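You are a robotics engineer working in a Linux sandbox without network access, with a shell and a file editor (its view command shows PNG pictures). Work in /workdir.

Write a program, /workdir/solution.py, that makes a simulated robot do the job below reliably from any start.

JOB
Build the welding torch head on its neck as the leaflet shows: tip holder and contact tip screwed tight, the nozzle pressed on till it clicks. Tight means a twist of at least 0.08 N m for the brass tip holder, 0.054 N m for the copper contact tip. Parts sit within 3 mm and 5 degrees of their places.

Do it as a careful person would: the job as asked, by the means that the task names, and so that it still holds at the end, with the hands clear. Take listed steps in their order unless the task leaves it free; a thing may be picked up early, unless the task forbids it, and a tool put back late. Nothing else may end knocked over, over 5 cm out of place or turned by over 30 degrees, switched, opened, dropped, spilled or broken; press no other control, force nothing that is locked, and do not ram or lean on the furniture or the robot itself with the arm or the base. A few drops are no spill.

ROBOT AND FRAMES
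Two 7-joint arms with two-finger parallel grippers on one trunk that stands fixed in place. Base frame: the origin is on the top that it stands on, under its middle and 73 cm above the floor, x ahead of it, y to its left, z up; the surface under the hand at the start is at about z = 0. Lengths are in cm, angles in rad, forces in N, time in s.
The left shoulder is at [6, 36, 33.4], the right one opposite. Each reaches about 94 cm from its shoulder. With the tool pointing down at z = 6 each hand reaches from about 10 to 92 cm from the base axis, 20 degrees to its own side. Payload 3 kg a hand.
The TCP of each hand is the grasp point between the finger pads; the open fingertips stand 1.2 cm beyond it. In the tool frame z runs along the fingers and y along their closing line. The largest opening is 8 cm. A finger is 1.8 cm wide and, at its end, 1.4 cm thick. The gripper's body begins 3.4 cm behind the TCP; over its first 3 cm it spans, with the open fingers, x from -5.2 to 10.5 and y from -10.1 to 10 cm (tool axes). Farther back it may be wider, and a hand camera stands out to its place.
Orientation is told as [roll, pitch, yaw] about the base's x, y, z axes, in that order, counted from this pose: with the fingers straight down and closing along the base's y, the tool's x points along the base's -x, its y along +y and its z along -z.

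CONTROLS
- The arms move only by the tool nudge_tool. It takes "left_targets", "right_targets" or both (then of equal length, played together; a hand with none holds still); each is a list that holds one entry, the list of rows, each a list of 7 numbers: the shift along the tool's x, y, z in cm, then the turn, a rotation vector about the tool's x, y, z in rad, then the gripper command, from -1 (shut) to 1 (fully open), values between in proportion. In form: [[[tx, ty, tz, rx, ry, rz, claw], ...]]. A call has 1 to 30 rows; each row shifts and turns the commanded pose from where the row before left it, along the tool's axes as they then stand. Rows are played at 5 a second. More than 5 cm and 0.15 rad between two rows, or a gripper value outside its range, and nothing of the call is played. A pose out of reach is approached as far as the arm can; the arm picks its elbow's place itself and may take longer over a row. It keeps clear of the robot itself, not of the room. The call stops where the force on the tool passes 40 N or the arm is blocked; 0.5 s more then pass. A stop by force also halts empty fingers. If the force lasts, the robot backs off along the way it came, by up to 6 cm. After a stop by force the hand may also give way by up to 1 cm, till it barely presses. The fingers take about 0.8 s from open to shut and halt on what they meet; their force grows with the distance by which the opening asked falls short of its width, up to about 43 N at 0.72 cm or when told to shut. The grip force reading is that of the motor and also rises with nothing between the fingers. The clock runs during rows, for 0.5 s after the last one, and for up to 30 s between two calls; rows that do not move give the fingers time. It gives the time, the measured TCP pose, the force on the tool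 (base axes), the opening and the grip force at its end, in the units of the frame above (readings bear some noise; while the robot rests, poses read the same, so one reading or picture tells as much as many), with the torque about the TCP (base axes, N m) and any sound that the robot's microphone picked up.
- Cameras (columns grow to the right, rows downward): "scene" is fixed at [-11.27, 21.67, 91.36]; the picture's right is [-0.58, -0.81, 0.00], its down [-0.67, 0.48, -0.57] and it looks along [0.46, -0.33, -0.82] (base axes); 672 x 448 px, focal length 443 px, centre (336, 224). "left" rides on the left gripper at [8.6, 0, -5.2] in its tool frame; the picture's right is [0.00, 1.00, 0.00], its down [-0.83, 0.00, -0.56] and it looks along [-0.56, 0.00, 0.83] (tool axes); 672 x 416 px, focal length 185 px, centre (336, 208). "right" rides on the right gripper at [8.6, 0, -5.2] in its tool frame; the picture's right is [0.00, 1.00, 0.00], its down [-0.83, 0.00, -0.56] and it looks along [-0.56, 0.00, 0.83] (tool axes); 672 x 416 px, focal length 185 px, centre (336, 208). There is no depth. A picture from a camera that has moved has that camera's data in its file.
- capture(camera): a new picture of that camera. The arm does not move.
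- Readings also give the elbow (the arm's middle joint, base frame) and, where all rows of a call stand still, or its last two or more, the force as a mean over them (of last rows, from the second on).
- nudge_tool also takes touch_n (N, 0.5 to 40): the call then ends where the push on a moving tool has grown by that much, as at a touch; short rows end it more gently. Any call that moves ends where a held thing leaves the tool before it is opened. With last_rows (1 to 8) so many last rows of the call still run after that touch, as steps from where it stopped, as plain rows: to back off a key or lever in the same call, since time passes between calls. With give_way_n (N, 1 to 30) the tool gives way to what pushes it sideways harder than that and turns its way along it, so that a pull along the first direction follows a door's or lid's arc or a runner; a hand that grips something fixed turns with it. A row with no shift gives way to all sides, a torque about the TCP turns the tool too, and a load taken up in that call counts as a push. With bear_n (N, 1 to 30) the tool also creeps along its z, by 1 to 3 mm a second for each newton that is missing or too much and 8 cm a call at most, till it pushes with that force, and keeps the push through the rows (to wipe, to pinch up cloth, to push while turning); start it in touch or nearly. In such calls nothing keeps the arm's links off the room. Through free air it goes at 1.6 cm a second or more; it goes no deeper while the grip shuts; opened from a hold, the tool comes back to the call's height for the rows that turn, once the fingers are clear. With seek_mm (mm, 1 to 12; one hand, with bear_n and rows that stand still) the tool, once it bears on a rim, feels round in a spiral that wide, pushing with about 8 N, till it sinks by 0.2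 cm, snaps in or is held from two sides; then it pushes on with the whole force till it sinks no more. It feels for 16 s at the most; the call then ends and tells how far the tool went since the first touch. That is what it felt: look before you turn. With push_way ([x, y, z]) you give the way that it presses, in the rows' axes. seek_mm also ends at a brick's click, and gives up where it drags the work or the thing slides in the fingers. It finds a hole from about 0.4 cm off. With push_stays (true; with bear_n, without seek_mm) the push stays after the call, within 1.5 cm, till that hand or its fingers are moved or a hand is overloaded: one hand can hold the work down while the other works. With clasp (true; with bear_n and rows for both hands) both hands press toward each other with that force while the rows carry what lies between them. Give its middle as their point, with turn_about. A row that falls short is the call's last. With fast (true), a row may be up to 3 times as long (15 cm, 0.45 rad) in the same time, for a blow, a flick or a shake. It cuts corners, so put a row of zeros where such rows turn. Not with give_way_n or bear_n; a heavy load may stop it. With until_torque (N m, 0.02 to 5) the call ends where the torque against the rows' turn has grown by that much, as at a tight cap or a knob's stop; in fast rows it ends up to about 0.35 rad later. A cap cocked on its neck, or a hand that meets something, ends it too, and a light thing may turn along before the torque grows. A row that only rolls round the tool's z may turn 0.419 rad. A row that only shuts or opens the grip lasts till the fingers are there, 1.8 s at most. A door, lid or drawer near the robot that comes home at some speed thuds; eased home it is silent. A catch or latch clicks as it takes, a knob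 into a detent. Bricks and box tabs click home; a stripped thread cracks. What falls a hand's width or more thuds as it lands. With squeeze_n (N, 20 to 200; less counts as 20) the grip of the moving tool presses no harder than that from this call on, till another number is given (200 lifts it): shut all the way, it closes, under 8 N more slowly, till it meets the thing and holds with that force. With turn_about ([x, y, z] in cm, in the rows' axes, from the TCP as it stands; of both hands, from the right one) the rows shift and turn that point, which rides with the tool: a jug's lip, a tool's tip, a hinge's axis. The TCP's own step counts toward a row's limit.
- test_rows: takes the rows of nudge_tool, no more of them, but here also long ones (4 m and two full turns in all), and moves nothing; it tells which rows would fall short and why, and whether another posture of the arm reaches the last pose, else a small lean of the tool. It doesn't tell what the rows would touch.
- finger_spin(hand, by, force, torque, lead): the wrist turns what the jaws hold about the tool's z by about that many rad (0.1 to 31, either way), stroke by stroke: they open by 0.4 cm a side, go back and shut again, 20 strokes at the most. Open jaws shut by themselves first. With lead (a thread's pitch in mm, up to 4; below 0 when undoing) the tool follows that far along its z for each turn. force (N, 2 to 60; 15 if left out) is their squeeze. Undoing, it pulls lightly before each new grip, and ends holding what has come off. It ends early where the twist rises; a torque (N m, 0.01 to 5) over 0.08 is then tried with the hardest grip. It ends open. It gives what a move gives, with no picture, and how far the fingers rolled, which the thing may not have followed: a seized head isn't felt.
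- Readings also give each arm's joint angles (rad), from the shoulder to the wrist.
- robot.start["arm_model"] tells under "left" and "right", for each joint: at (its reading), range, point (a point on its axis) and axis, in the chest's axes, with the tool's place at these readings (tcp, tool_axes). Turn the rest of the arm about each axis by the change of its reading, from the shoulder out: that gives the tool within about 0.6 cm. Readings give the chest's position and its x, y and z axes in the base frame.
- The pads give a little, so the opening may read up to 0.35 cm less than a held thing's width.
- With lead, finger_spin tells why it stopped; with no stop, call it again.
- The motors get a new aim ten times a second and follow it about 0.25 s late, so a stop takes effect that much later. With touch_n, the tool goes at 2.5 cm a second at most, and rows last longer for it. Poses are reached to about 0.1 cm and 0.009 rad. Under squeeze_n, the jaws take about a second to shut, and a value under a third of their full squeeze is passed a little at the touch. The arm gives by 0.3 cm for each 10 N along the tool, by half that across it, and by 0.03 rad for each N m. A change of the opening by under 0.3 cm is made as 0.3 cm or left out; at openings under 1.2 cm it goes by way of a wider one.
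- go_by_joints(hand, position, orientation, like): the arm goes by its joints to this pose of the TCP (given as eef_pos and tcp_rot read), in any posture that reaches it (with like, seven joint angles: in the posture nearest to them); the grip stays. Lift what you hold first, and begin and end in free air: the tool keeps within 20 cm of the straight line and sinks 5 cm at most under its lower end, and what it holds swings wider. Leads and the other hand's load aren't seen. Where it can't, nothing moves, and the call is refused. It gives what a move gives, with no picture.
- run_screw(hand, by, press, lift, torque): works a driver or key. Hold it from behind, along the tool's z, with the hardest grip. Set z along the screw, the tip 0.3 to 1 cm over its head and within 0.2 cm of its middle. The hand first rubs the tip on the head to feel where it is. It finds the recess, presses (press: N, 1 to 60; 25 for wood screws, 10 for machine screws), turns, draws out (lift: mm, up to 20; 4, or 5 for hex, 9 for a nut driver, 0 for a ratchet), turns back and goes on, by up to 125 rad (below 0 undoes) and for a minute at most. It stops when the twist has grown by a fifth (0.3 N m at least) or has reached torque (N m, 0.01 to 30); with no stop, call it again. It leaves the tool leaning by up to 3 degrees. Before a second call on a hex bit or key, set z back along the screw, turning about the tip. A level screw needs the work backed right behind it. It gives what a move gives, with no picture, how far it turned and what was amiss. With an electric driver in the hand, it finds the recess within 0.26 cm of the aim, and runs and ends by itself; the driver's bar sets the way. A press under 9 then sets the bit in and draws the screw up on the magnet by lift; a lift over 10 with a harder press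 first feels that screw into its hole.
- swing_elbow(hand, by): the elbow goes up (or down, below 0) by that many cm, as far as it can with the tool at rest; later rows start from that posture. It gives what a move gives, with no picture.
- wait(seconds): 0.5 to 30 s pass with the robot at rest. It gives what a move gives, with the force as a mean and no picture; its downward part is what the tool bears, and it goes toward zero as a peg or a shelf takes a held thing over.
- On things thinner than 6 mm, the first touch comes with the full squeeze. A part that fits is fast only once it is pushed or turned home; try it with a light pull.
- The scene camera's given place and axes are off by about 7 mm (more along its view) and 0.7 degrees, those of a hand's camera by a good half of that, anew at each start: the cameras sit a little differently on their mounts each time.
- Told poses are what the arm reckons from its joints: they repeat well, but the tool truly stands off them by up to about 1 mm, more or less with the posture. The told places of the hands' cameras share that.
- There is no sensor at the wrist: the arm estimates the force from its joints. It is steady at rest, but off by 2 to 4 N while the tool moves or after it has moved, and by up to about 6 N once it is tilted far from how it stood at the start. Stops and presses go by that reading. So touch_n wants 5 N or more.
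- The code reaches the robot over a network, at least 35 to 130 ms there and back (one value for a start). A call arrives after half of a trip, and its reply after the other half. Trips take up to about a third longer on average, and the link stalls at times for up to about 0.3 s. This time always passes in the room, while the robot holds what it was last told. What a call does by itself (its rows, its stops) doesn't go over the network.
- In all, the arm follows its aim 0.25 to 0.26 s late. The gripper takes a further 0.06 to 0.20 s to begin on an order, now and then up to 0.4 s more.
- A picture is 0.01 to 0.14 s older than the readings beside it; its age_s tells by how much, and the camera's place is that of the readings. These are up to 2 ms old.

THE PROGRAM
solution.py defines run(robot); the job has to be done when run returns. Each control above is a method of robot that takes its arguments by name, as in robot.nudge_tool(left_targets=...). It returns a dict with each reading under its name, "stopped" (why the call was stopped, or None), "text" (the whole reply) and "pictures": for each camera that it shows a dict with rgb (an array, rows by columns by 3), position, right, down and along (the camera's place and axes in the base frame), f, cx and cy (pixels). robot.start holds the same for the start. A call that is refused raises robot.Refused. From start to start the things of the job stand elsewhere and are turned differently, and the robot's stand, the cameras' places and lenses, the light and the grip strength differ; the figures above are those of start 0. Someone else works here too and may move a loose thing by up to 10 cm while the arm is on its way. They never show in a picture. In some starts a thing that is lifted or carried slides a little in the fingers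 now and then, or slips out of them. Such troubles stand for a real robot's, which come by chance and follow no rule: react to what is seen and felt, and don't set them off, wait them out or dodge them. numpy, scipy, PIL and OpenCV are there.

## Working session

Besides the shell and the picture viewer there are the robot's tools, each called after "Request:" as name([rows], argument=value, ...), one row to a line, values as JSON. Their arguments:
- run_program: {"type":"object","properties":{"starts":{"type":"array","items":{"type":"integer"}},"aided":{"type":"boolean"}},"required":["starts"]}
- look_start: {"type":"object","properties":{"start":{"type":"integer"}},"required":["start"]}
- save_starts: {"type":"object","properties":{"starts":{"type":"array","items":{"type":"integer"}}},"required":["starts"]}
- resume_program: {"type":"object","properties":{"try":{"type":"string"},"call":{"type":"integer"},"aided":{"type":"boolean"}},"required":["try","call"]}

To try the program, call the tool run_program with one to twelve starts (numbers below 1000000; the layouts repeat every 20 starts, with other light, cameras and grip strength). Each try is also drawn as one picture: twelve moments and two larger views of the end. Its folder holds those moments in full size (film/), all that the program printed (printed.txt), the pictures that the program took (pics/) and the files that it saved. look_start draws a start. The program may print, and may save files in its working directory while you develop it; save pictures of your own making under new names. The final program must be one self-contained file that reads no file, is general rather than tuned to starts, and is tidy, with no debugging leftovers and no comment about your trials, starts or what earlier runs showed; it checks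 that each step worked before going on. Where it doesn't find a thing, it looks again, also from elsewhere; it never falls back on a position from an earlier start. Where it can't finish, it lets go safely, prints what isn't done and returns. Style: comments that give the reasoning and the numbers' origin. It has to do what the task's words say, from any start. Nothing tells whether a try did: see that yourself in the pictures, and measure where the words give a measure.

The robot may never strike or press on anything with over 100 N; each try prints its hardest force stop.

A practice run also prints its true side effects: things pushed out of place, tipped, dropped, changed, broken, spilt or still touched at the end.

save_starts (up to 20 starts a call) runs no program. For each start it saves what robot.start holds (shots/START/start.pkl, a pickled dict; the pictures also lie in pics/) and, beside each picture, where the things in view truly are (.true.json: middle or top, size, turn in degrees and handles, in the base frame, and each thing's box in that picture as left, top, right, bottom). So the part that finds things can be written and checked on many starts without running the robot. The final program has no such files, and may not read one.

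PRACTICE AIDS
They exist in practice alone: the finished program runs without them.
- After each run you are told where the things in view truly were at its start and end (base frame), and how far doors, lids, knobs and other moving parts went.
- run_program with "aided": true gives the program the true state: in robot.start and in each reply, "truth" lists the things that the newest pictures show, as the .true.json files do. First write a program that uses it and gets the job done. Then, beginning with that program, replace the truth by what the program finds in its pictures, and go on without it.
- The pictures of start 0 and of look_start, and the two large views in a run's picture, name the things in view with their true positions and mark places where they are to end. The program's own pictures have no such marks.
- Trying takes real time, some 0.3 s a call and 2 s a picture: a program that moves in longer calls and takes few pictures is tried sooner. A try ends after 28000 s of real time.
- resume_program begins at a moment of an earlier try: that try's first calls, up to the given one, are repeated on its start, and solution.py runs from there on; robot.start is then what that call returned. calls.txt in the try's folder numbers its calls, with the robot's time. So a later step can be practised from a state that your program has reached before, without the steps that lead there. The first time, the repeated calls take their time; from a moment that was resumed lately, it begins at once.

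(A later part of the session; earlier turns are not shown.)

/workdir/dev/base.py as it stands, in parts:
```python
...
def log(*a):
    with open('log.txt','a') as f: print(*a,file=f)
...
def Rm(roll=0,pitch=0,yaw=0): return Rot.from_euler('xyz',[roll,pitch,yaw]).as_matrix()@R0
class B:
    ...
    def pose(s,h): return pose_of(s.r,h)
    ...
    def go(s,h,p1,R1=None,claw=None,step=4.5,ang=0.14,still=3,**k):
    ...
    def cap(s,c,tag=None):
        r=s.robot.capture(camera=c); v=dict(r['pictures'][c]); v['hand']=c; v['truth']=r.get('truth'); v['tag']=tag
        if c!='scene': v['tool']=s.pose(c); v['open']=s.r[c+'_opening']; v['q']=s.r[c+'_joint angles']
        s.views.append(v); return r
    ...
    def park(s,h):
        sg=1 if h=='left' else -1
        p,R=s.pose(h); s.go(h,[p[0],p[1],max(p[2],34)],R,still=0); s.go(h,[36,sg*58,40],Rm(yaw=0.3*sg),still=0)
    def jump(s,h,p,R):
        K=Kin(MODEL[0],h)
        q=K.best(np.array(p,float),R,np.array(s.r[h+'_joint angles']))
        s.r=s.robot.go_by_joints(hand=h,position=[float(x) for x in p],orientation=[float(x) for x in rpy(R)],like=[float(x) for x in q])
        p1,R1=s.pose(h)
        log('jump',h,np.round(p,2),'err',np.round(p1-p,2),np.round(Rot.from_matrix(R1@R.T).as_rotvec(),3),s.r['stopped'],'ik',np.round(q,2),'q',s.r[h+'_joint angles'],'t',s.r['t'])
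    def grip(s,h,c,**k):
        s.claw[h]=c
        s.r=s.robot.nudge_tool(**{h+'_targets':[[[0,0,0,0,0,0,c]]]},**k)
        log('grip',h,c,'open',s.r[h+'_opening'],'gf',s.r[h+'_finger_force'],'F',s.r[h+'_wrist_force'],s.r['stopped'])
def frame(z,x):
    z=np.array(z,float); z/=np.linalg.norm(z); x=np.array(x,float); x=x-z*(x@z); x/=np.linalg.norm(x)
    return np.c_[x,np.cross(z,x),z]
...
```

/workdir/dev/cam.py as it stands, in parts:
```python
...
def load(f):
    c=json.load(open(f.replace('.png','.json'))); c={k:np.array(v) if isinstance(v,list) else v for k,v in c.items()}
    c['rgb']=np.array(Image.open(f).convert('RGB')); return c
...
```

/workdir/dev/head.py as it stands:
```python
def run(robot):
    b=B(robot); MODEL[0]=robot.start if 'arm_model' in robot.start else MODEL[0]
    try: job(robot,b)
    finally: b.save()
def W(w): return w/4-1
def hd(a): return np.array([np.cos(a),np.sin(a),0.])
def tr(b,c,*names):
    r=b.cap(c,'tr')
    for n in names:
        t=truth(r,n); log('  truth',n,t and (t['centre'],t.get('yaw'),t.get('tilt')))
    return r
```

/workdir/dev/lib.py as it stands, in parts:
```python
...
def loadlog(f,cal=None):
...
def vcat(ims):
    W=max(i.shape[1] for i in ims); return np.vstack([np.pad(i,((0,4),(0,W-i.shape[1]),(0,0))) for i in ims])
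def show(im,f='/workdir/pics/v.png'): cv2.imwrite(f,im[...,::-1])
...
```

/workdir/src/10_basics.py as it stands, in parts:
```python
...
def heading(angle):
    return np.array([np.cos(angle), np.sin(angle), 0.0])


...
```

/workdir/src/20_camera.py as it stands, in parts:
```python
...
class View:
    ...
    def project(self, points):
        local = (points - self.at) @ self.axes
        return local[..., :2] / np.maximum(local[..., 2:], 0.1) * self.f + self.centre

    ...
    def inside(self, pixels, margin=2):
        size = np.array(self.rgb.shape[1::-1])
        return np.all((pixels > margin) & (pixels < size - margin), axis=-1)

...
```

View /workdir/pics/v.png

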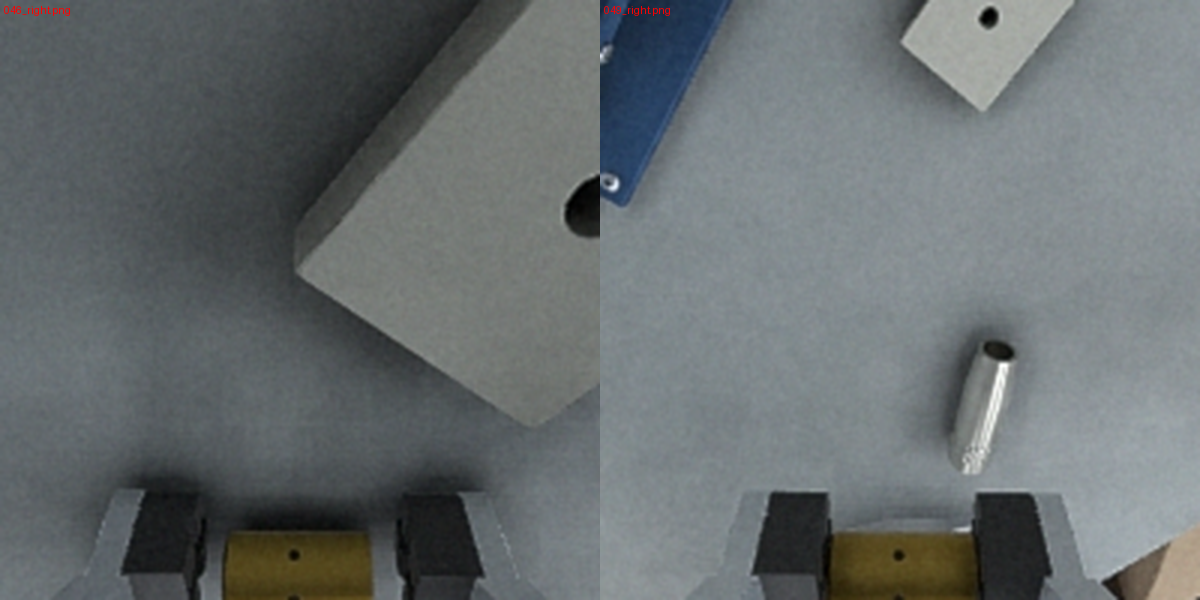

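```bash
cd /workdir; cat >> dev/head.py <<'E'
Z=np.array([0,0,1.])
def pick_hand(b,h,l,c,a,L,sA,r,w,name,zt=1.35,gap=2.3,sq=25):
    g=c-hd(a)*(L/2-sA); R=Rm(yaw=a)
    b.jump(h,g+Z*18,R); b.go(h,g+Z*5,R,claw=W(w)); b.cap(h,name)
    b.go(h,g+Z*zt); b.cap(h,name)
    b.grip(h,-1,squeeze_n=sq); b.go(h,g+Z*18); b.cap(h,'heldA')
    H=np.array([36,0,22.]); RA=frame([0,1,-1],[0,-1,-1]); RB=frame([0,-1,-1],[0,1,-1])
    if h=='left': RA,RB=RB,RA
    b.jump(h,H,RA); b.go(h,H,RA); b.cap(h,'heldA')
    G=H+RA@[-gap,0,zt-r]
    b.grip(l,W(w)); b.jump(l,G-RB[:,2]*6,RB)
    for d in (5,2.5,0):
        b.go(l,G-RB[:,2]*d,RB); tr(b,l,name)
    b.cap(h,'heldA')
    b.grip(l,-1,squeeze_n=sq); b.cap(l,'both'); b.grip(h,W(w)); b.cap(l,'heldB')
    b.go(h,H-RA[:,2]*3); b.cap(h,'other'); b.go(h,H-RA[:,2]*7); tr(b,l,name); b.go(h,[38,-40 if h=='right' else 45,36],still=0)
E
cat > dev/p3.py <<'E'
def job(robot,b):
    N=np.array([37,12,0.]); h='right'; l='left'
    b.go(h,b.pose(h)[0]*[1,1,0]+Z*18); c=np.array([24,13.2,0])
    b.jump(h,c+Z*18,Rm(yaw=np.radians(217))); b.go(h,c+Z*4); b.cap(h,'holder');  b.go(h,c+Z*18)
    pick_hand(b,h,l,c,np.radians(37),2.6,0.38,0.7,3.5,'holder')
    b.jump(l,N+Z*20,Rm(yaw=-0.5)); b.go(l,N+Z*12.2); tr(b,l,'holder','ring')
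E
cat dev/kin.py dev/base.py dev/head.py dev/p3.py > solution.py
```

```text
(no output)
```

Request:
resume_program(try="011_start10", call=31, aided=true)

```text
start 10: the program ran to its end; ended at 91 s after 37 calls; force stops 0; side effects: torch holder is still touched; picture: runs/012_start10/film.png
truly, at the start (base frame, cm): insulator ring middle [34.7, 23.9, 0.6], turned 117.0 degrees; gas diffuser middle [25.8, -3.8, 1.1], turned -11.0 degrees; brass tip holder middle [24.4, 22.4, 0.7], turned -123.0 degrees; copper contact tip middle [40.7, 1.9, 0.5], turned -86.0 degrees; gas nozzle middle [13.8, 19.3, 1.2], turned 30.0 degrees; torch head leaflet middle [57.8, 14.4, 13.3], turned -99.0 degrees; striped capacitor middle [42.0, -16.5, 3.5], turned -90.0 degrees; striped capacitor middle [35.0, -16.5, 3.5], turned 0.0 degrees; board relay middle [42.5, -22.9, 2.1], turned 0.0 degrees; pink parts pad middle [35.0, -19.5, 0.6], turned -90.0 degrees; board relay middle [35.5, -22.9, 2.1], turned 0.0 degrees; striped capacitor middle [28.0, -16.5, 3.5], turned 180.0 degrees
truly, at the end (base frame, cm): insulator ring middle [37.0, 12.0, 7.6], turned 66.0 degrees; gas diffuser middle [25.8, -3.8, 1.1], turned -11.0 degrees; brass tip holder middle [37.0, 11.9, 10.8], turned -35.0 degrees; copper contact tip middle [40.7, 1.9, 0.5], turned -86.0 degrees; gas nozzle middle [13.8, 19.3, 1.2], turned 30.0 degrees; contact tip rack middle [26.0, 5.5, 0.6], turned -90.0 degrees; torch head leaflet middle [57.8, 14.4, 13.3], turned -99.0 degrees; striped capacitor middle [35.0, -16.5, 3.5], turned 0.0 degrees; striped capacitor middle [42.0, -16.5, 3.5], turned -90.0 degrees; striped capacitor middle [28.0, -16.5, 3.5], turned 180.0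 degrees; pink parts pad middle [35.0, -19.5, 0.6], turned -90.0 degrees; board relay middle [35.5, -22.9, 2.1], turned 0.0 degrees; power board leaflet middle [62.4, -40.0, 13.3], turned -90.0 degrees; board relay middle [42.5, -22.9, 2.1], turned 0.0 degrees; ring choke middle [28.0, -22.9, 2.6], turned 0.0 degrees; grey parts pad middle [35.0, -60.5, 1.1], turned -90.0 degrees
```

```bash
cd /workdir; grep -E 'grip|truth' runs/012_start10/log.txt | cut -c1-120; tail -1 runs/012_start10/calls.txt; cat > dev/vw.py <<'E'
import sys,pickle,cv2,numpy as np
# usage: vw.py run idx,idx,... l,t,r,b scale cols
L=pickle.load(open(f'/workdir/runs/{sys.argv[1]}/log.pkl','rb'))
idx=range(len(L)) if sys.argv[2]=='all' else [int(i) for i in sys.argv[2].split(',')]
l,t,r,b=map(int,sys.argv[3].split(',')); s=float(sys.argv[4]); n=int(sys.argv[5]); ims=[]
for i in idx:
    im=cv2.resize(L[i]['rgb'][t:b,l:r],None,fx=s,fy=s,interpolation=cv2.INTER_CUBIC); cv2.putText(im,f"{i} {L[i].get('hand','')} {L[i].get('tag','')}",(3,14),0,.5,(255,0,0),1); ims.append(im)
while len(ims)%n: ims.append(ims[0]*0)
cv2.imwrite('/workdir/pics/v.png',np.vstack([np.hstack(ims[i:i+n]) for i in range(0,len(ims),n)])[...,::-1])
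E
python3 dev/vw.py 012_start10 0,1,2,3,5,7,9,10,11,13 276,190,396,350 2.2 5
```

```text
grip right -1 open 1.32 gf 24.7 F [-0.5, 1.6, 0.3] None
grip left -0.125 open 3.54 gf 0.0 F [-0.3, 2.0, -0.9] None
  truth holder ([36.0, 1.0, 22.2], -99.0, 45)
  truth holder ([36.0, 1.0, 22.2], -99.0, 45)
  truth holder ([36.0, 1.0, 22.2], -99.0, 45)
grip left -1 open 1.32 gf 25.0 F [-0.1, 2.8, -1.2] None
grip right -0.125 open 3.52 gf 0.1 F [0.1, 2.8, 3.2] None
  truth holder ([36.0, 1.0, 22.2], -99.0, 45)
  truth holder ([37.0, 11.9, 10.8], -35.0, 1)
  truth ring ([37.0, 12.0, 7.6], 66.0, 0)
68 90.6 s capture
```

View /workdir/pics/v.png

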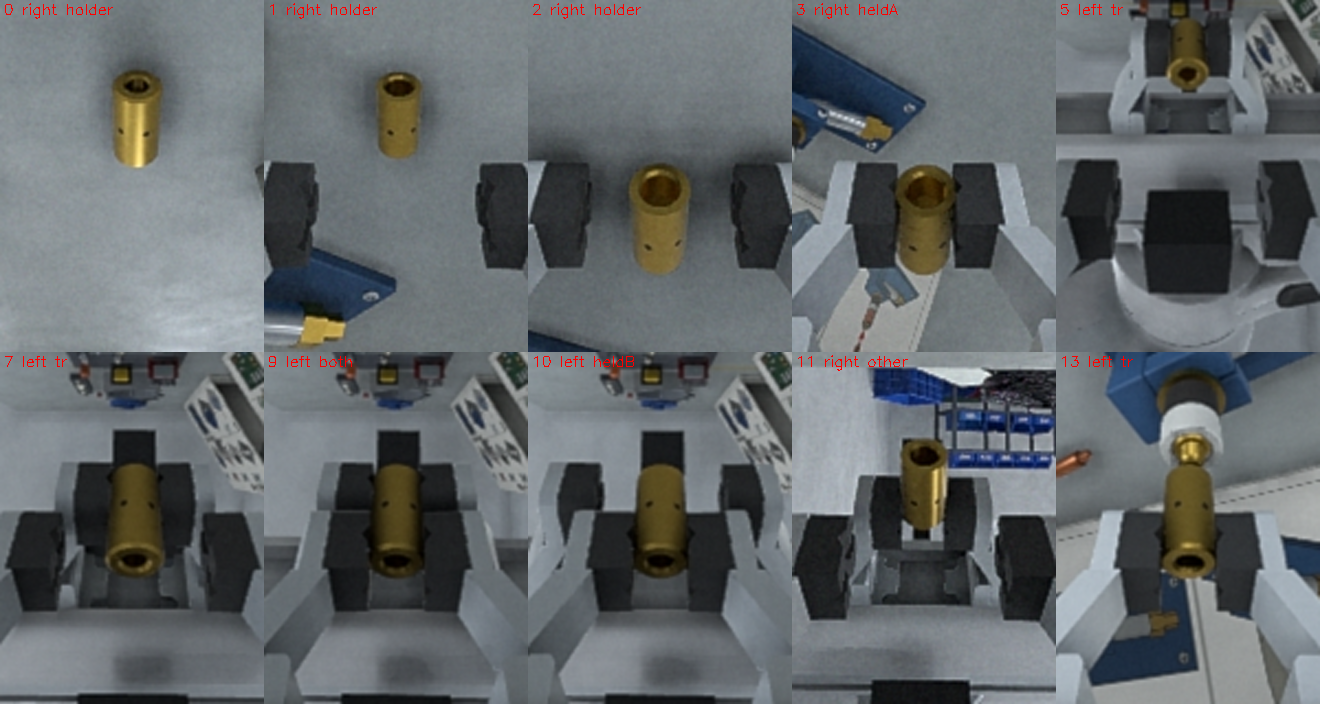

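```bash
cd /workdir; cat >> dev/head.py <<'E'
def short(r): return ' | '.join(x for x in r['text'].split('\n') if not x.startswith(('left','right','chest','t:')))
def st(b,l): log('   p',b.r[l+'_eef_pos'],b.r[l+'_tcp_rot'],'F',b.r[l+'_wrist_force'],'T',b.r[l+'_ft_torque'],'op',b.r[l+'_opening'],'t',b.r['t'],short(b.r))
def spin(b,l,**k):
    b.r=b.robot.finger_spin(hand=l,**k); b.claw[l]=W(b.r[l+'_opening']); log('spin',k,{k:v for k,v in b.r.items() if not k.startswith(('left','right','chest','text','truth','pict'))}); st(b,l)
E
cat > dev/p4.py <<'E'
def job(robot,b):
    N=np.array([37,12,0.]); h='right'; l='left'; b.claw[l]=-1
    b.go(l,N+[0,0.06,10.5],touch_n=6,step=0.2,still=0); st(b,l); tr(b,l,'holder')
    spin(b,l,by=3,force=25,torque=0.1,lead=1.25); tr(b,l,'holder')
    spin(b,l,by=31,force=25,torque=0.1,lead=1.25); tr(b,l,'holder')
    spin(b,l,by=31,force=25,torque=0.1,lead=1.25); tr(b,l,'holder')
E
cat dev/kin.py dev/base.py dev/head.py dev/p4.py > solution.py
```

```text
(no output)
```

Request:
resume_program(try="012_start10", call=67, aided=true)

```text
start 10: the program ran to its end; ended at 197 s after 8 calls; force stops 0; side effects: none; picture: runs/013_start10/film.png
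truly, at the start (base frame, cm): insulator ring middle [34.7, 23.9, 0.6], turned 117.0 degrees; gas diffuser middle [25.8, -3.8, 1.1], turned -11.0 degrees; brass tip holder middle [24.4, 22.4, 0.7], turned -123.0 degrees; copper contact tip middle [40.7, 1.9, 0.5], turned -86.0 degrees; gas nozzle middle [13.8, 19.3, 1.2], turned 30.0 degrees; torch head leaflet middle [57.8, 14.4, 13.3], turned -99.0 degrees; striped capacitor middle [42.0, -16.5, 3.5], turned -90.0 degrees; striped capacitor middle [35.0, -16.5, 3.5], turned 0.0 degrees; board relay middle [42.5, -22.9, 2.1], turned 0.0 degrees; pink parts pad middle [35.0, -19.5, 0.6], turned -90.0 degrees; board relay middle [35.5, -22.9, 2.1], turned 0.0 degrees; striped capacitor middle [28.0, -16.5, 3.5], turned 180.0 degrees
truly, at the end (base frame, cm): insulator ring middle [37.0, 12.0, 7.6], turned 66.0 degrees; gas diffuser middle [25.8, -3.8, 1.1], turned -11.0 degrees; brass tip holder middle [37.0, 12.0, 9.5], turned -40.0 degrees; copper contact tip middle [40.7, 1.9, 0.5], turned -86.0 degrees; gas nozzle middle [13.8, 19.3, 1.2], turned 30.0 degrees; contact tip rack middle [26.0, 5.5, 0.6], turned -90.0 degrees; torch head leaflet middle [57.8, 14.4, 13.3], turned -99.0 degrees; striped capacitor middle [35.0, -16.5, 3.5], turned 0.0 degrees; striped capacitor middle [42.0, -16.5, 3.5], turned -90.0 degrees; striped capacitor middle [28.0, -16.5, 3.5], turned 180.0 degrees; pink parts pad middle [35.0, -19.5, 0.6], turned -90.0 degrees; board relay middle [35.5, -22.9, 2.1], turned 0.0 degrees; power board leaflet middle [62.4, -40.0, 13.3], turned -90.0 degrees; board relay middle [42.5, -22.9, 2.1], turned 0.0 degrees; ring choke middle [28.0, -22.9, 2.6], turned 0.0 degrees; grey parts pad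 middle [35.0, -60.5, 1.1], turned -90.0 degrees
```

```bash
cd /workdir; cat runs/013_start10/log.txt | sed 's/ q \[.*//' | cut -c1-600
```

```text
go left [37.   12.06 10.5 ] err [0.02 0.   0.93] [0. 0. 0.] stopped in row 6 (left hand): the force on the tool changed by as much as was asked; the commanded pose now lies on the row's line, as far along as the tool got F [-0.6, 2.9, 0.5]
   p [37.02, 12.06, 11.43] [0.002, -0.004, -0.501] F [-0.6, 2.9, 0.5] T [-0.32, -0.08, 0.09] op 1.32 t 92.3 stopped in row 6 (left hand): the force on the tool changed by as much as was asked; the commanded pose now lies on the row's line, as far along as the tool got
  truth holder ([37.0, 12.0, 10.0], -35.0, 0)
spin {'by': 3, 'force': 25, 'torque': 0.1, 'lead': 1.25} {'stopped': None, 't': 100.6, 'fingers rolled': 3.002, 'strokes': 2}
   p [36.97, 12.07, 11.39] [0.0, 0.0, 2.782] F [-1.7, 1.3, 0.6] T [-0.02, -0.24, 0.03] op 2.2 t 100.6 fingers rolled: 3.002 | strokes: 2
  truth holder ([37.0, 12.0, 10.0], 154.0, 0)
spin {'by': 31, 'force': 25, 'torque': 0.1, 'lead': 1.25} {'stopped': None, 't': 161.2, 'fingers rolled': 16.057, 'strokes': 6}
   p [36.98, 12.05, 11.19] [0.007, 0.003, 2.43] F [-0.4, 2.4, 0.9] T [-0.3, -0.03, 0.0] op 2.2 t 161.2 fingers rolled: 16.057 | strokes: 6
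  truth holder ([37.0, 12.0, 9.6], -45.0, 0)
spin {'by': 31, 'force': 25, 'torque': 0.1, 'lead': 1.25} {'stopped': 'the twist at the wrist rose to the torque asked for', 't': 196.4, 'fingers rolled': 5.463, 'strokes': 4}
   p [37.03, 12.07, 11.07] [0.007, -0.007, -2.836] F [-1.4, 2.6, -0.7] T [-0.27, -0.12, 0.13] op 2.22 t 196.4 fingers rolled: 5.463 | strokes: 4 | stopped: the twist at the wrist rose to the torque asked for
  truth holder ([37.0, 12.0, 9.5], -40.0, 0)
```

```bash
cd /workdir; tail -2 runs/013_start10/calls.txt; cat > dev/p5.py <<'E'
def job(robot,b):
    N=np.array([37,12,0.]); h='right'; l='left'; b.claw[l]=W(2.2)
    b.go(l,N+[0,0.06,10.6]); 
    for T in (0.1,0.12,0.16,0.2,0.25,0.3,0.4,0.6):
        spin(b,l,by=1.5,force=25,torque=T,lead=1.25); tr(b,l,'holder')
E
cat dev/kin.py dev/base.py dev/head.py dev/p5.py > solution.py
```

```text
74 196.4 s finger_spin
75 196.6 s capture
```

Request:
resume_program(try="013_start10", call=74, aided=true)

```text
start 10: the program ran to its end; ended at 309 s after 17 calls; force stops 1, the hardest at 40 N; side effects: none; picture: runs/014_start10/film.png
truly, at the start (base frame, cm): insulator ring middle [34.7, 23.9, 0.6], turned 117.0 degrees; gas diffuser middle [25.8, -3.8, 1.1], turned -11.0 degrees; brass tip holder middle [24.4, 22.4, 0.7], turned -123.0 degrees; copper contact tip middle [40.7, 1.9, 0.5], turned -86.0 degrees; gas nozzle middle [13.8, 19.3, 1.2], turned 30.0 degrees; torch head leaflet middle [57.8, 14.4, 13.3], turned -99.0 degrees; striped capacitor middle [42.0, -16.5, 3.5], turned -90.0 degrees; striped capacitor middle [35.0, -16.5, 3.5], turned 0.0 degrees; board relay middle [42.5, -22.9, 2.1], turned 0.0 degrees; pink parts pad middle [35.0, -19.5, 0.6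], turned -90.0 degrees; board relay middle [35.5, -22.9, 2.1], turned 0.0 degrees; striped capacitor middle [28.0, -16.5, 3.5], turned 180.0 degrees
truly, at the end (base frame, cm): insulator ring middle [37.0, 12.0, 7.6], turned 66.0 degrees; gas diffuser middle [25.8, -3.8, 1.1], turned -11.0 degrees; brass tip holder middle [37.0, 12.0, 9.5], turned -40.0 degrees; copper contact tip middle [40.7, 1.9, 0.5], turned -86.0 degrees; gas nozzle middle [13.8, 19.3, 1.2], turned 30.0 degrees; contact tip rack middle [26.0, 5.5, 0.6], turned -90.0 degrees; torch head leaflet middle [57.8, 14.4, 13.3], turned -99.0 degrees; striped capacitor middle [35.0, -16.5, 3.5], turned 0.0 degrees; striped capacitor middle [42.0, -16.5, 3.5], turned -90.0 degrees; striped capacitor middle [28.0, -16.5, 3.5], turned 180.0 degrees; pink parts pad middle [35.0, -19.5, 0.6], turned -90.0 degrees; board relay middle [35.5, -22.9, 2.1], turned 0.0 degrees; board relay middle [42.5, -22.9, 2.1], turned 0.0 degrees; power board leaflet middle [62.4, -40.0, 13.3], turned -90.0 degrees; ring choke middle [28.0, -22.9, 2.6], turned 0.0 degrees
```

```bash
cd /workdir; cat runs/014_start10/log.txt | sed 's/ q \[.*//' | grep -v '^spin' | cut -c1-300
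```

```text
go left [37.   12.06 10.6 ] err [ 0.02  0.01 -0.01] [0. 0. 0.] None F [-2.4, 2.5, 0.3]
   p [37.05, 12.06, 10.61] [0.0, -0.009, -3.025] F [0.0, 1.7, -0.2] T [-0.25, 0.02, 0.09] op 2.22 t 210.0 fingers rolled: 0.14 | strokes: 2 | stopped: the twist at the wrist rose to the torque asked for
  truth holder ([37.0, 12.0, 9.5], -37.0, 0)
   p [37.01, 12.06, 10.6] [0.0, -0.007, 3.028] F [0.2, 3.1, 0.0] T [-0.27, 0.14, 0.06] op 2.2 t 222.2 fingers rolled: 0.035 | strokes: 2 | stopped: the twist at the wrist rose to the torque asked for
  truth holder ([37.0, 12.0, 9.5], -40.0, 0)
   p [37.04, 12.06, 10.61] [0.0, -0.005, 2.931] F [0.0, 2.7, -0.2] T [-0.22, -0.02, 0.04] op 2.22 t 233.7 fingers rolled: 0.035 | strokes: 2 | stopped: the twist at the wrist rose to the torque asked for
  truth holder ([37.0, 12.0, 9.5], -38.0, 0)
   p [37.07, 11.98, 10.62] [0.0, 0.0, 2.477] F [-0.2, 3.6, -1.1] T [-0.39, 0.05, -0.01] op 2.2 t 249.2 fingers rolled: 1.501 | strokes: 2
  truth holder ([37.0, 12.0, 9.5], -40.0, 0)
   p [36.99, 12.06, 10.63] [0.0, 0.0, 3.073] F [0.0, 2.8, -0.2] T [-0.26, 0.02, 0.11] op 2.2 t 270.4 fingers rolled: 1.501 | strokes: 2
  truth holder ([37.0, 12.0, 9.5], -40.0, 0)
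   p [36.99, 12.06, 10.63] [0.0, 0.0, 2.886] F [0.2, 1.4, -0.3] T [-0.13, 0.06, 0.09] op 1.74 t 275.2 stops so far: 1, the hardest at 40 N | stopped: the force on the tool passed its limit at 40 N (the readings are from after the stop); the commanded pose is now the measured one | fingers rolled: 0.
  truth holder ([37.0, 12.0, 9.5], -37.0, 0)
   p [37.14, 12.06, 10.61] [0.0, 0.003, 2.44] F [-0.3, 2.0, -1.4] T [-0.17, 0.05, 0.1] op 2.2 t 288.9 stops so far: 1, the hardest at 40 N | fingers rolled: 1.501 | strokes: 2
  truth holder ([37.0, 12.0, 9.5], -40.0, 0)
   p [37.04, 12.04, 10.63] [0.0, 0.004, 3.03] F [-0.3, 3.2, -1.5] T [-0.25, -0.01, -0.01] op 2.2 t 309.3 stops so far: 1, the hardest at 40 N | fingers rolled: 1.501 | strokes: 2
  truth holder ([37.0, 12.0, 9.5], -40.0, 0)
```

```bash
cd /workdir; cat > dev/p6.py <<'E'
def job(robot,b):
    N=np.array([37,12,0.]); h='right'; l='left'; b.claw[l]=W(2.2)
    b.go(l,N+Z*22); b.park(l)
    c=np.array([25.8,-3.8,0]); R=Rm(yaw=1.5)
    b.jump(h,c+Z*18,R); b.go(h,c+Z*6,claw=W(4)); tr(b,h,'diff'); b.go(h,c+Z*2.0)
    b.grip(h,-1,squeeze_n=20); b.go(h,c+Z*18); b.cap(h,'held')
    b.go(h,N+Z*18,Rm(yaw=0.5)); b.go(h,N+Z*13.3); tr(b,h,'diff')
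    b.go(h,N+Z*10.0,touch_n=6,step=0.3,still=0); st(b,h); tr(b,h,'diff')
    b.grip(h,W(3.5)); b.go(h,N+Z*14); tr(b,h,'diff'); b.go(h,N+Z*20)
    # tip: end to end, turned 15 deg
    c=np.array([40.7,1.9,0]); R=Rm(yaw=np.radians(169))
    b.jump(h,c+[-5,0,20],R); b.go(h,c+Z*16,claw=W(4.6)); b.go(h,c+Z*5); tr(b,h,'contact tip'); b.go(h,c+Z*1.35); st(b,h)
    b.grip(h,-1,squeeze_n=20); b.cap(h,'ends'); b.go(h,c+Z*18); tr(b,h,'contact tip')
    c=np.array([26,-2.5,0]); b.go(h,c+Z*18,Rm(yaw=np.radians(100))); b.go(h,c+Z*1.35); b.grip(h,W(4.6)); b.go(h,c+Z*5); tr(b,h,'contact tip'); b.go(h,c+Z*18)
E
cat dev/kin.py dev/base.py dev/head.py dev/p6.py > solution.py
```

```text
(no output)
```

Request:
resume_program(try="013_start10", call=74, aided=true)

```text
start 10: the program ran to its end; ended at 250 s after 34 calls; force stops 0; side effects: none; picture: runs/015_start10/film.png
truly, at the start (base frame, cm): insulator ring middle [34.7, 23.9, 0.6], turned 117.0 degrees; gas diffuser middle [25.8, -3.8, 1.1], turned -11.0 degrees; brass tip holder middle [24.4, 22.4, 0.7], turned -123.0 degrees; copper contact tip middle [40.7, 1.9, 0.5], turned -86.0 degrees; gas nozzle middle [13.8, 19.3, 1.2], turned 30.0 degrees; torch head leaflet middle [57.8, 14.4, 13.3], turned -99.0 degrees; striped capacitor middle [42.0, -16.5, 3.5], turned -90.0 degrees; striped capacitor middle [35.0, -16.5, 3.5], turned 0.0 degrees; board relay middle [42.5, -22.9, 2.1], turned 0.0 degrees; pink parts pad middle [35.0, -19.5, 0.6], turned -90.0 degrees; board relay middle [35.5, -22.9, 2.1], turned 0.0 degrees; striped capacitor middle [28.0, -16.5, 3.5], turned 180.0 degrees
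truly, at the end (base frame, cm): insulator ring middle [37.0, 12.0, 7.6], turned 66.0 degrees; gas diffuser middle [37.0, 12.0, 9.3], turned -68.0 degrees; brass tip holder middle [37.0, 12.0, 9.5], turned -40.0 degrees; copper contact tip middle [25.9, -2.5, 0.5], turned 116.0 degrees; gas nozzle middle [13.8, 19.3, 1.2], turned 30.0 degrees; contact tip rack middle [26.0, 5.5, 0.6], turned -90.0 degrees; striped capacitor middle [28.0, -16.5, 3.5], turned 180.0 degrees; striped capacitor middle [35.0, -16.5, 3.5], turned 0.0 degrees; pink parts pad middle [35.0, -19.5, 0.6], turned -90.0 degrees; torch head leaflet middle [58.7, 14.3, 13.3], turned -98.0 degrees
```

```bash
cd /workdir; cat runs/015_start10/log.txt | sed 's/ q \[.*//' | grep -E 'truth|grip|   p|stopped' | cut -c1-200; tail -1 runs/015_start10/calls.txt; python3 dev/vw.py 015_start10 all 276,170,396,330 2.2 4
```

```text
  truth diff ([25.8, -3.8, 1.1], -11.0, 0)
grip right -1 open 1.89 gf 19.9 F [0.1, 1.9, 2.1] None
  truth diff ([37.0, 12.0, 12.5], -68.0, 0)
go right [37. 12. 10.] err [0.01 0.02 0.16] [0. 0. 0.] stopped in row 12 (right hand): the force on the tool changed by as much as was asked; the commanded pose now lies on the row's line, as far alon
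   p [37.01, 12.02, 10.16] [0.0, 0.0, 0.504] F [2.8, 2.1, 2.7] T [-0.04, 0.24, 0.02] op 1.89 t 222.7 stopped in row 12 (right hand): the force on the tool changed by as much as was asked; the commande
  truth diff ([37.0, 12.0, 9.3], -68.0, 0)
grip right -0.125 open 3.5 gf 0.1 F [2.6, 2.0, 2.3] None
  truth diff ([37.0, 12.0, 9.3], -68.0, 0)
  truth contact tip ([40.7, 1.9, 0.5], -86.0, 90)
   p [40.71, 1.84, 1.42] [-0.003, -0.002, 2.944] F [1.2, 2.6, 2.1] T [-0.22, 0.04, 0.06] op 4.6 t 236.3 
grip right -1 open 2.97 gf 19.9 F [0.3, 0.0, 0.6] None
  truth contact tip ([40.7, 1.9, 17.1], -175.0, 90)
grip right 0.1499999999999999 open 4.55 gf 0.0 F [0.0, 1.3, 1.4] None
  truth contact tip ([25.9, -2.5, 0.5], 116.0, 90)
108 249.6 s nudge_tool
```

View /workdir/pics/v.png

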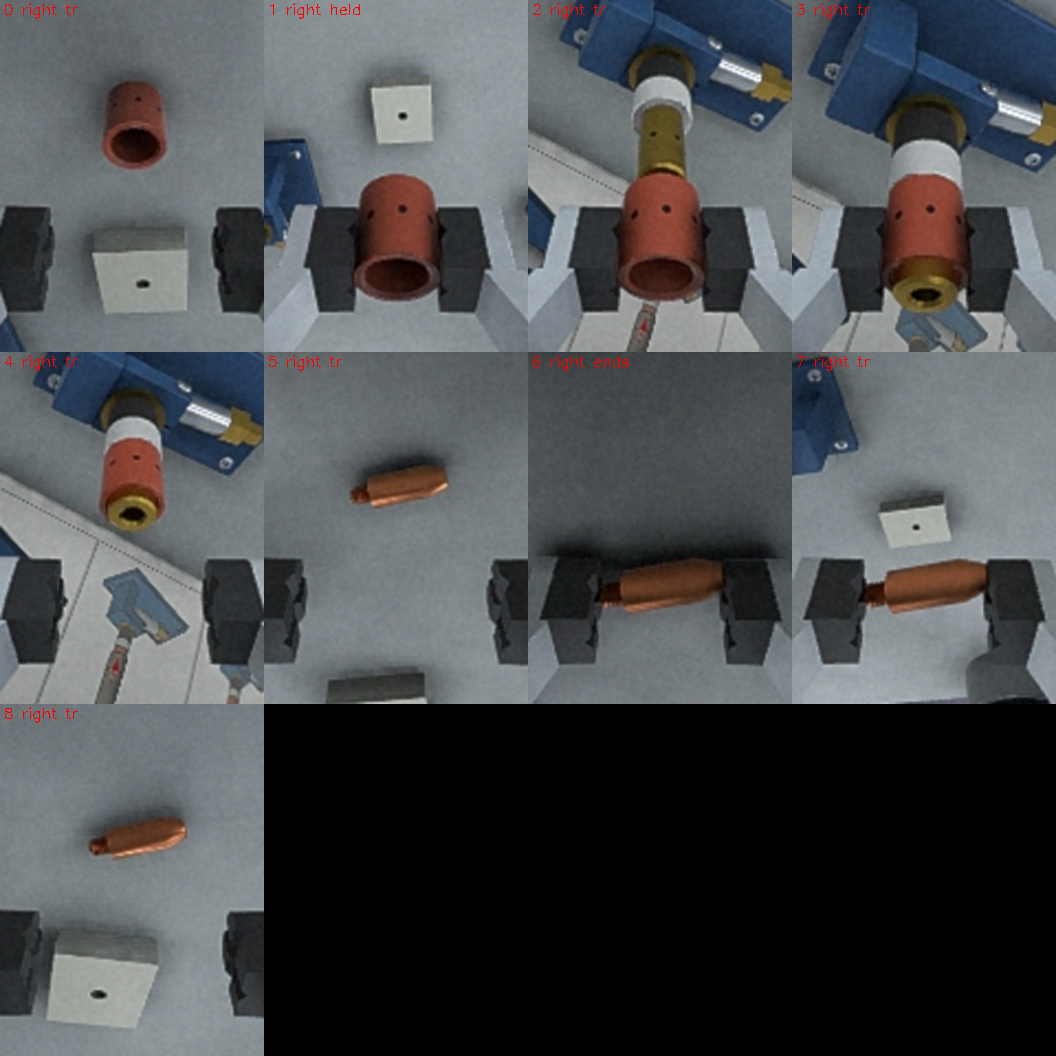

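View /workdir/runs/015_start10/film.png

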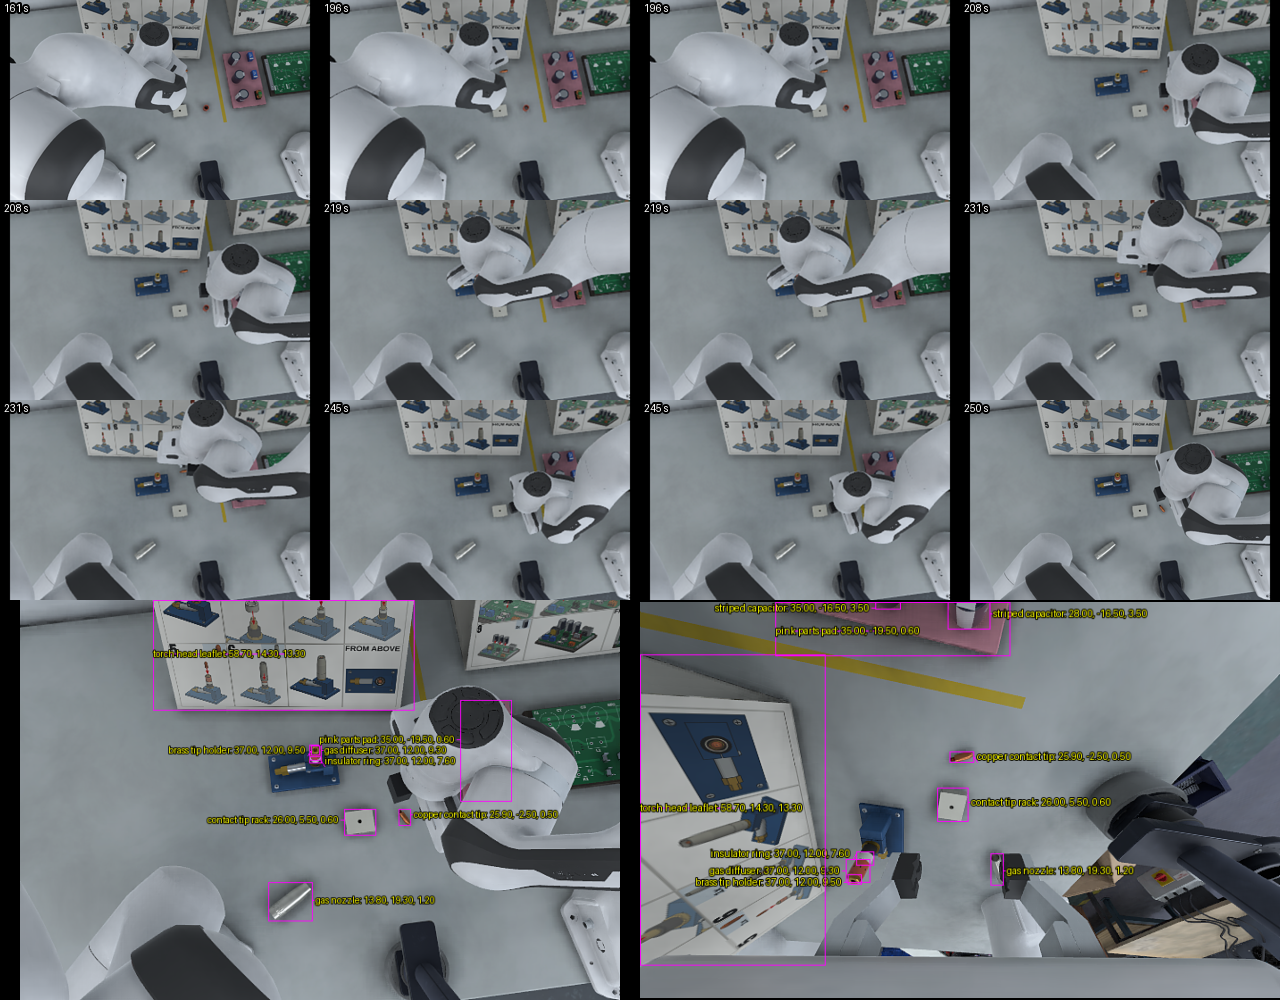

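```bash
cd /workdir; python3 -c "
import pickle
L=pickle.load(open('runs/015_start10/log.pkl','rb'))
for i,c in enumerate(L): print(i,[(t['centre'],t['yaw'],t['tilt']) for t in c['truth'] if 'torch head leaf' in t['name']])"; cut -c1-250 runs/015_start10/log.txt | grep -A6 'jump right .35'
```

```text
0 [([57.8, 14.4, 13.3], -99.0, 0)]
1 [([57.8, 14.4, 13.3], -99.0, 0)]
2 [([57.8, 14.4, 13.3], -99.0, 0)]
3 [([57.8, 14.4, 13.3], -99.0, 0)]
4 [([57.8, 14.4, 13.3], -99.0, 0)]
5 [([57.8, 14.4, 13.3], -99.0, 0)]
6 [([58.7, 14.3, 13.3], -98.0, 0)]
7 [([58.7, 14.3, 13.3], -98.0, 0)]
8 [([58.7, 14.3, 13.3], -98.0, 0)]
jump right [35.7  1.9 20. ] err [-0.02  0.02  0.02] [ 0.003  0.001 -0.004] None ik [ 0.9   0.01  0.    2.44  0.    0.69 -2.04] q [0.733, 0.005, 0.175, 2.443, 0.002, 0.691, -2.042] t 231.4
go right [40.7  1.9 16. ] err [-0.02 -0.05 -0.02] [0. 0. 0.] None F [-1.1, 1.9, 1.7] q [0.688, 0.171, 0.138, 2.353, -0.037, 0.618, -2.091] t 233.0
go right [40.7  1.9  5. ] err [ 0.07  0.02 -0.03] [-0.    -0.002 -0.   ] None F [-0.3, 0.1, 0.0] q [0.702, 0.445, 0.112, 2.327, -0.124, 0.372, -2.028] t 234.8
  truth contact tip ([40.7, 1.9, 0.5], -86.0, 90)
go right [40.7   1.9   1.35] err [ 0.01 -0.06  0.07] [ 0.     0.002 -0.002] None F [1.2, 2.6, 2.1] q [0.712, 0.539, 0.093, 2.302, -0.152, 0.302, -2.007] t 236.3
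   p [40.71, 1.84, 1.42] [-0.003, -0.002, 2.944] F [1.2, 2.6, 2.1] T [-0.22, 0.04, 0.06] op 4.6 t 236.3 
grip right -1 open 2.97 gf 19.9 F [0.3, 0.0, 0.6] None
```

```bash
cd /workdir; cat > dev/t1.py <<'E'
exec(open('/workdir/dev/lib.py').read())
_,E=loadlog('runs/010_start10/log.pkl')
L,_=loadlog('runs/015_start10/log.pkl',E)
ims=[]
for i in (1,8):
    c=L[i]; v=c['view']; t=[t for t in c['truth'] if 'torch head leaf' in t['name']][0]
    a=np.radians(t['yaw']); w=heading(a); n=heading(a+np.pi/2); C=np.r_[t['centre'][:2],0]
    im=v.rgb.copy()
    def line(p,q,col):
        for s in np.linspace(0,1,60):
            u=v.project(p+(q-p)*s)
            if v.inside(u): cv2.circle(im,tuple(u.astype(int)),1,col,-1)
    F=C-9.65*n
    line(F-21*w,F+21*w,(255,0,0)); line(F+21*w,C+21*w+UP*26.5,(255,0,0)); line(C+21*w+UP*26.5,C+21*w+9.65*n,(0,255,0))
    ims.append(im)
show(vcat(ims))
E
python3 dev/t1.py
```

```text
left [-0.012  0.056 -0.369  0.    -0.002 -0.004] 0.96
right [-0.055  0.126  0.104  0.    -0.    -0.007] 0.96
```

View /workdir/pics/v.png

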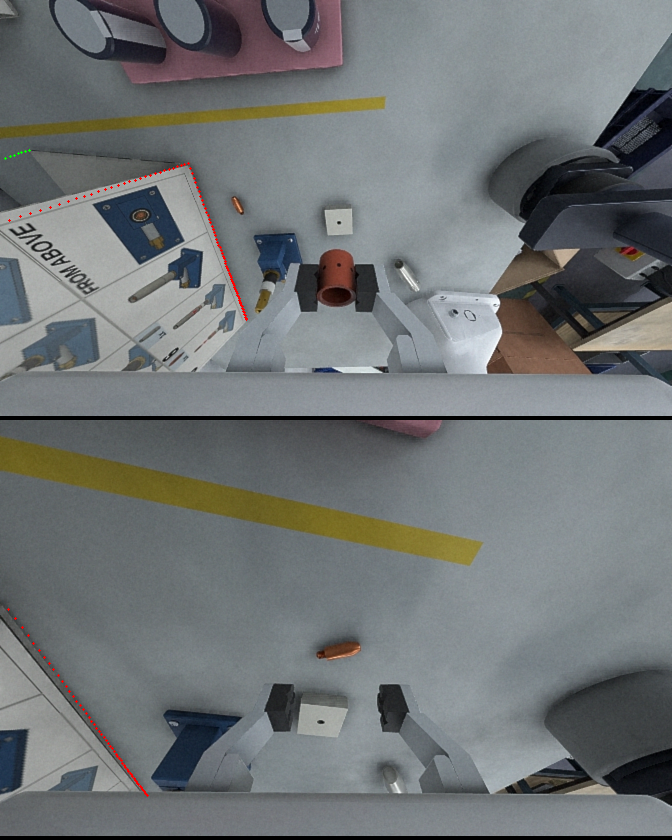

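```bash
cd /workdir; cat > dev/p7.py <<'E'
def job(robot,b):
    N=np.array([37,12,0.]); h='right'; l='left'
    c=np.array([13.8,19.3,0]); R=Rm(yaw=np.radians(120))
    b.jump(h,c+Z*16,R); b.go(h,c+Z*6,claw=W(4.6)); tr(b,h,'nozzle'); b.go(h,c+Z*1.4); b.grip(h,-1,squeeze_n=25); b.go(h,c+Z*16)
    c=np.array([19,-3,0]); b.go(h,c+Z*16,Rm(yaw=np.radians(100))); b.go(h,c+Z*1.4); b.grip(h,W(4.6)); b.go(h,c+Z*6); tr(b,h,'nozzle'); b.go(h,c+Z*16)
    pick_hand(b,h,l,np.array([25.9,-2.5,0]),np.radians(206),3.1,0.62,0.5,3,'contact tip',zt=1.3,gap=2.3)
    b.jump(l,N+Z*20,Rm(yaw=-0.5)); b.go(l,N+Z*14.3); tr(b,l,'contact tip')
    b.go(l,N+[0,0,12.5],touch_n=6,step=0.2,still=0); st(b,l); tr(b,l,'contact tip')
E
cat dev/kin.py dev/base.py dev/head.py dev/p7.py > solution.py
```

```text
(no output)
```

Request:
resume_program(try="015_start10", call=108, aided=true)

```text
start 10: the program crashed; ended at 250 s after 1 calls; force stops 0; side effects: none; picture: runs/016_start10/film.png
truly, at the start (base frame, cm): insulator ring middle [34.7, 23.9, 0.6], turned 117.0 degrees; gas diffuser middle [25.8, -3.8, 1.1], turned -11.0 degrees; brass tip holder middle [24.4, 22.4, 0.7], turned -123.0 degrees; copper contact tip middle [40.7, 1.9, 0.5], turned -86.0 degrees; gas nozzle middle [13.8, 19.3, 1.2], turned 30.0 degrees; torch head leaflet middle [57.8, 14.4, 13.3], turned -99.0 degrees; striped capacitor middle [42.0, -16.5, 3.5], turned -90.0 degrees; striped capacitor middle [35.0, -16.5, 3.5], turned 0.0 degrees; board relay middle [42.5, -22.9, 2.1], turned 0.0 degrees; pink parts pad middle [35.0, -19.5, 0.6], turned -90.0 degrees; board relay middle [35.5, -22.9, 2.1], turned 0.0 degrees; striped capacitor middle [28.0, -16.5, 3.5], turned 180.0 degrees
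truly, at the end (base frame, cm): insulator ring middle [37.0, 12.0, 7.6], turned 66.0 degrees; gas diffuser middle [37.0, 12.0, 9.3], turned -68.0 degrees; brass tip holder middle [37.0, 12.0, 9.5], turned -40.0 degrees; copper contact tip middle [25.9, -2.5, 0.5], turned 116.0 degrees; gas nozzle middle [13.8, 19.3, 1.2], turned 30.0 degrees; contact tip rack middle [26.0, 5.5, 0.6], turned -90.0 degrees; striped capacitor middle [28.0, -16.5, 3.5], turned 180.0 degrees; striped capacitor middle [35.0, -16.5, 3.5], turned 0.0 degrees; pink parts pad middle [35.0, -19.5, 0.6], turned -90.0 degrees; torch head leaflet middle [58.7, 14.3, 13.3], turned -98.0 degrees
Traceback (most recent call last):
  File "solution.py", line 106, in run
    try: job(robot,b)
         ~~~^^^^^^^^^
  File "solution.py", line 138, in job
    b.jump(h,c+Z*16,R); b.go(h,c+Z*6,claw=W(4.6)); tr(b,h,'nozzle'); b.go(h,c+Z*1.4); b.grip(h,-1,squeeze_n=25); b.go(h,c+Z*16)
    ~~~~~~^^^^^^^^^^^^
  File "solution.py", line 90, in jump
    s.r=s.robot.go_by_joints(hand=h,position=[float(x) for x in p],orientation=[float(x) for x in rpy(R)],like=[float(x) for x in q])
        ~~~~~~~~~~~~~~~~~~~~^^^^^^^^^^^^^^^^^^^^^^^^^^^^^^^^^^^^^^^^^^^^^^^^^^^^^^^^^^^^^^^^^^^^^^^^^^^^^^^^^^^^^^^^^^^^^^^^^^^^^^^^^
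Refused: it found no way there; nothing moved
```

```bash
cd /workdir; cat runs/016_start10/log.txt | sed 's/ q \[.*//' | grep -E 'truth|grip|   p|stopped' | cut -c1-170; tail -1 runs/016_start10/calls.txt; python3 dev/vw.py 016_start10 2,3,4,6,8,10,12,13,14,15 276,190,396,350 2.2 5
```

```text
108 249.6 s nudge_toolcat: runs/016_start10/log.txt: No such file or directory
Traceback (most recent call last):
  File "/workdir/dev/vw.py", line 7, in <module>
    im=cv2.resize(L[i]['rgb'][t:b,l:r],None,fx=s,fy=s,interpolation=cv2.INTER_CUBIC); cv2.putText(im,f"{i} {L[i].get('hand','')} {L[i].get('tag','')}",(3,14),0,.5,(255,0,0),1); ims.append(im)
                  ~^^^
IndexError: list index out of range
```

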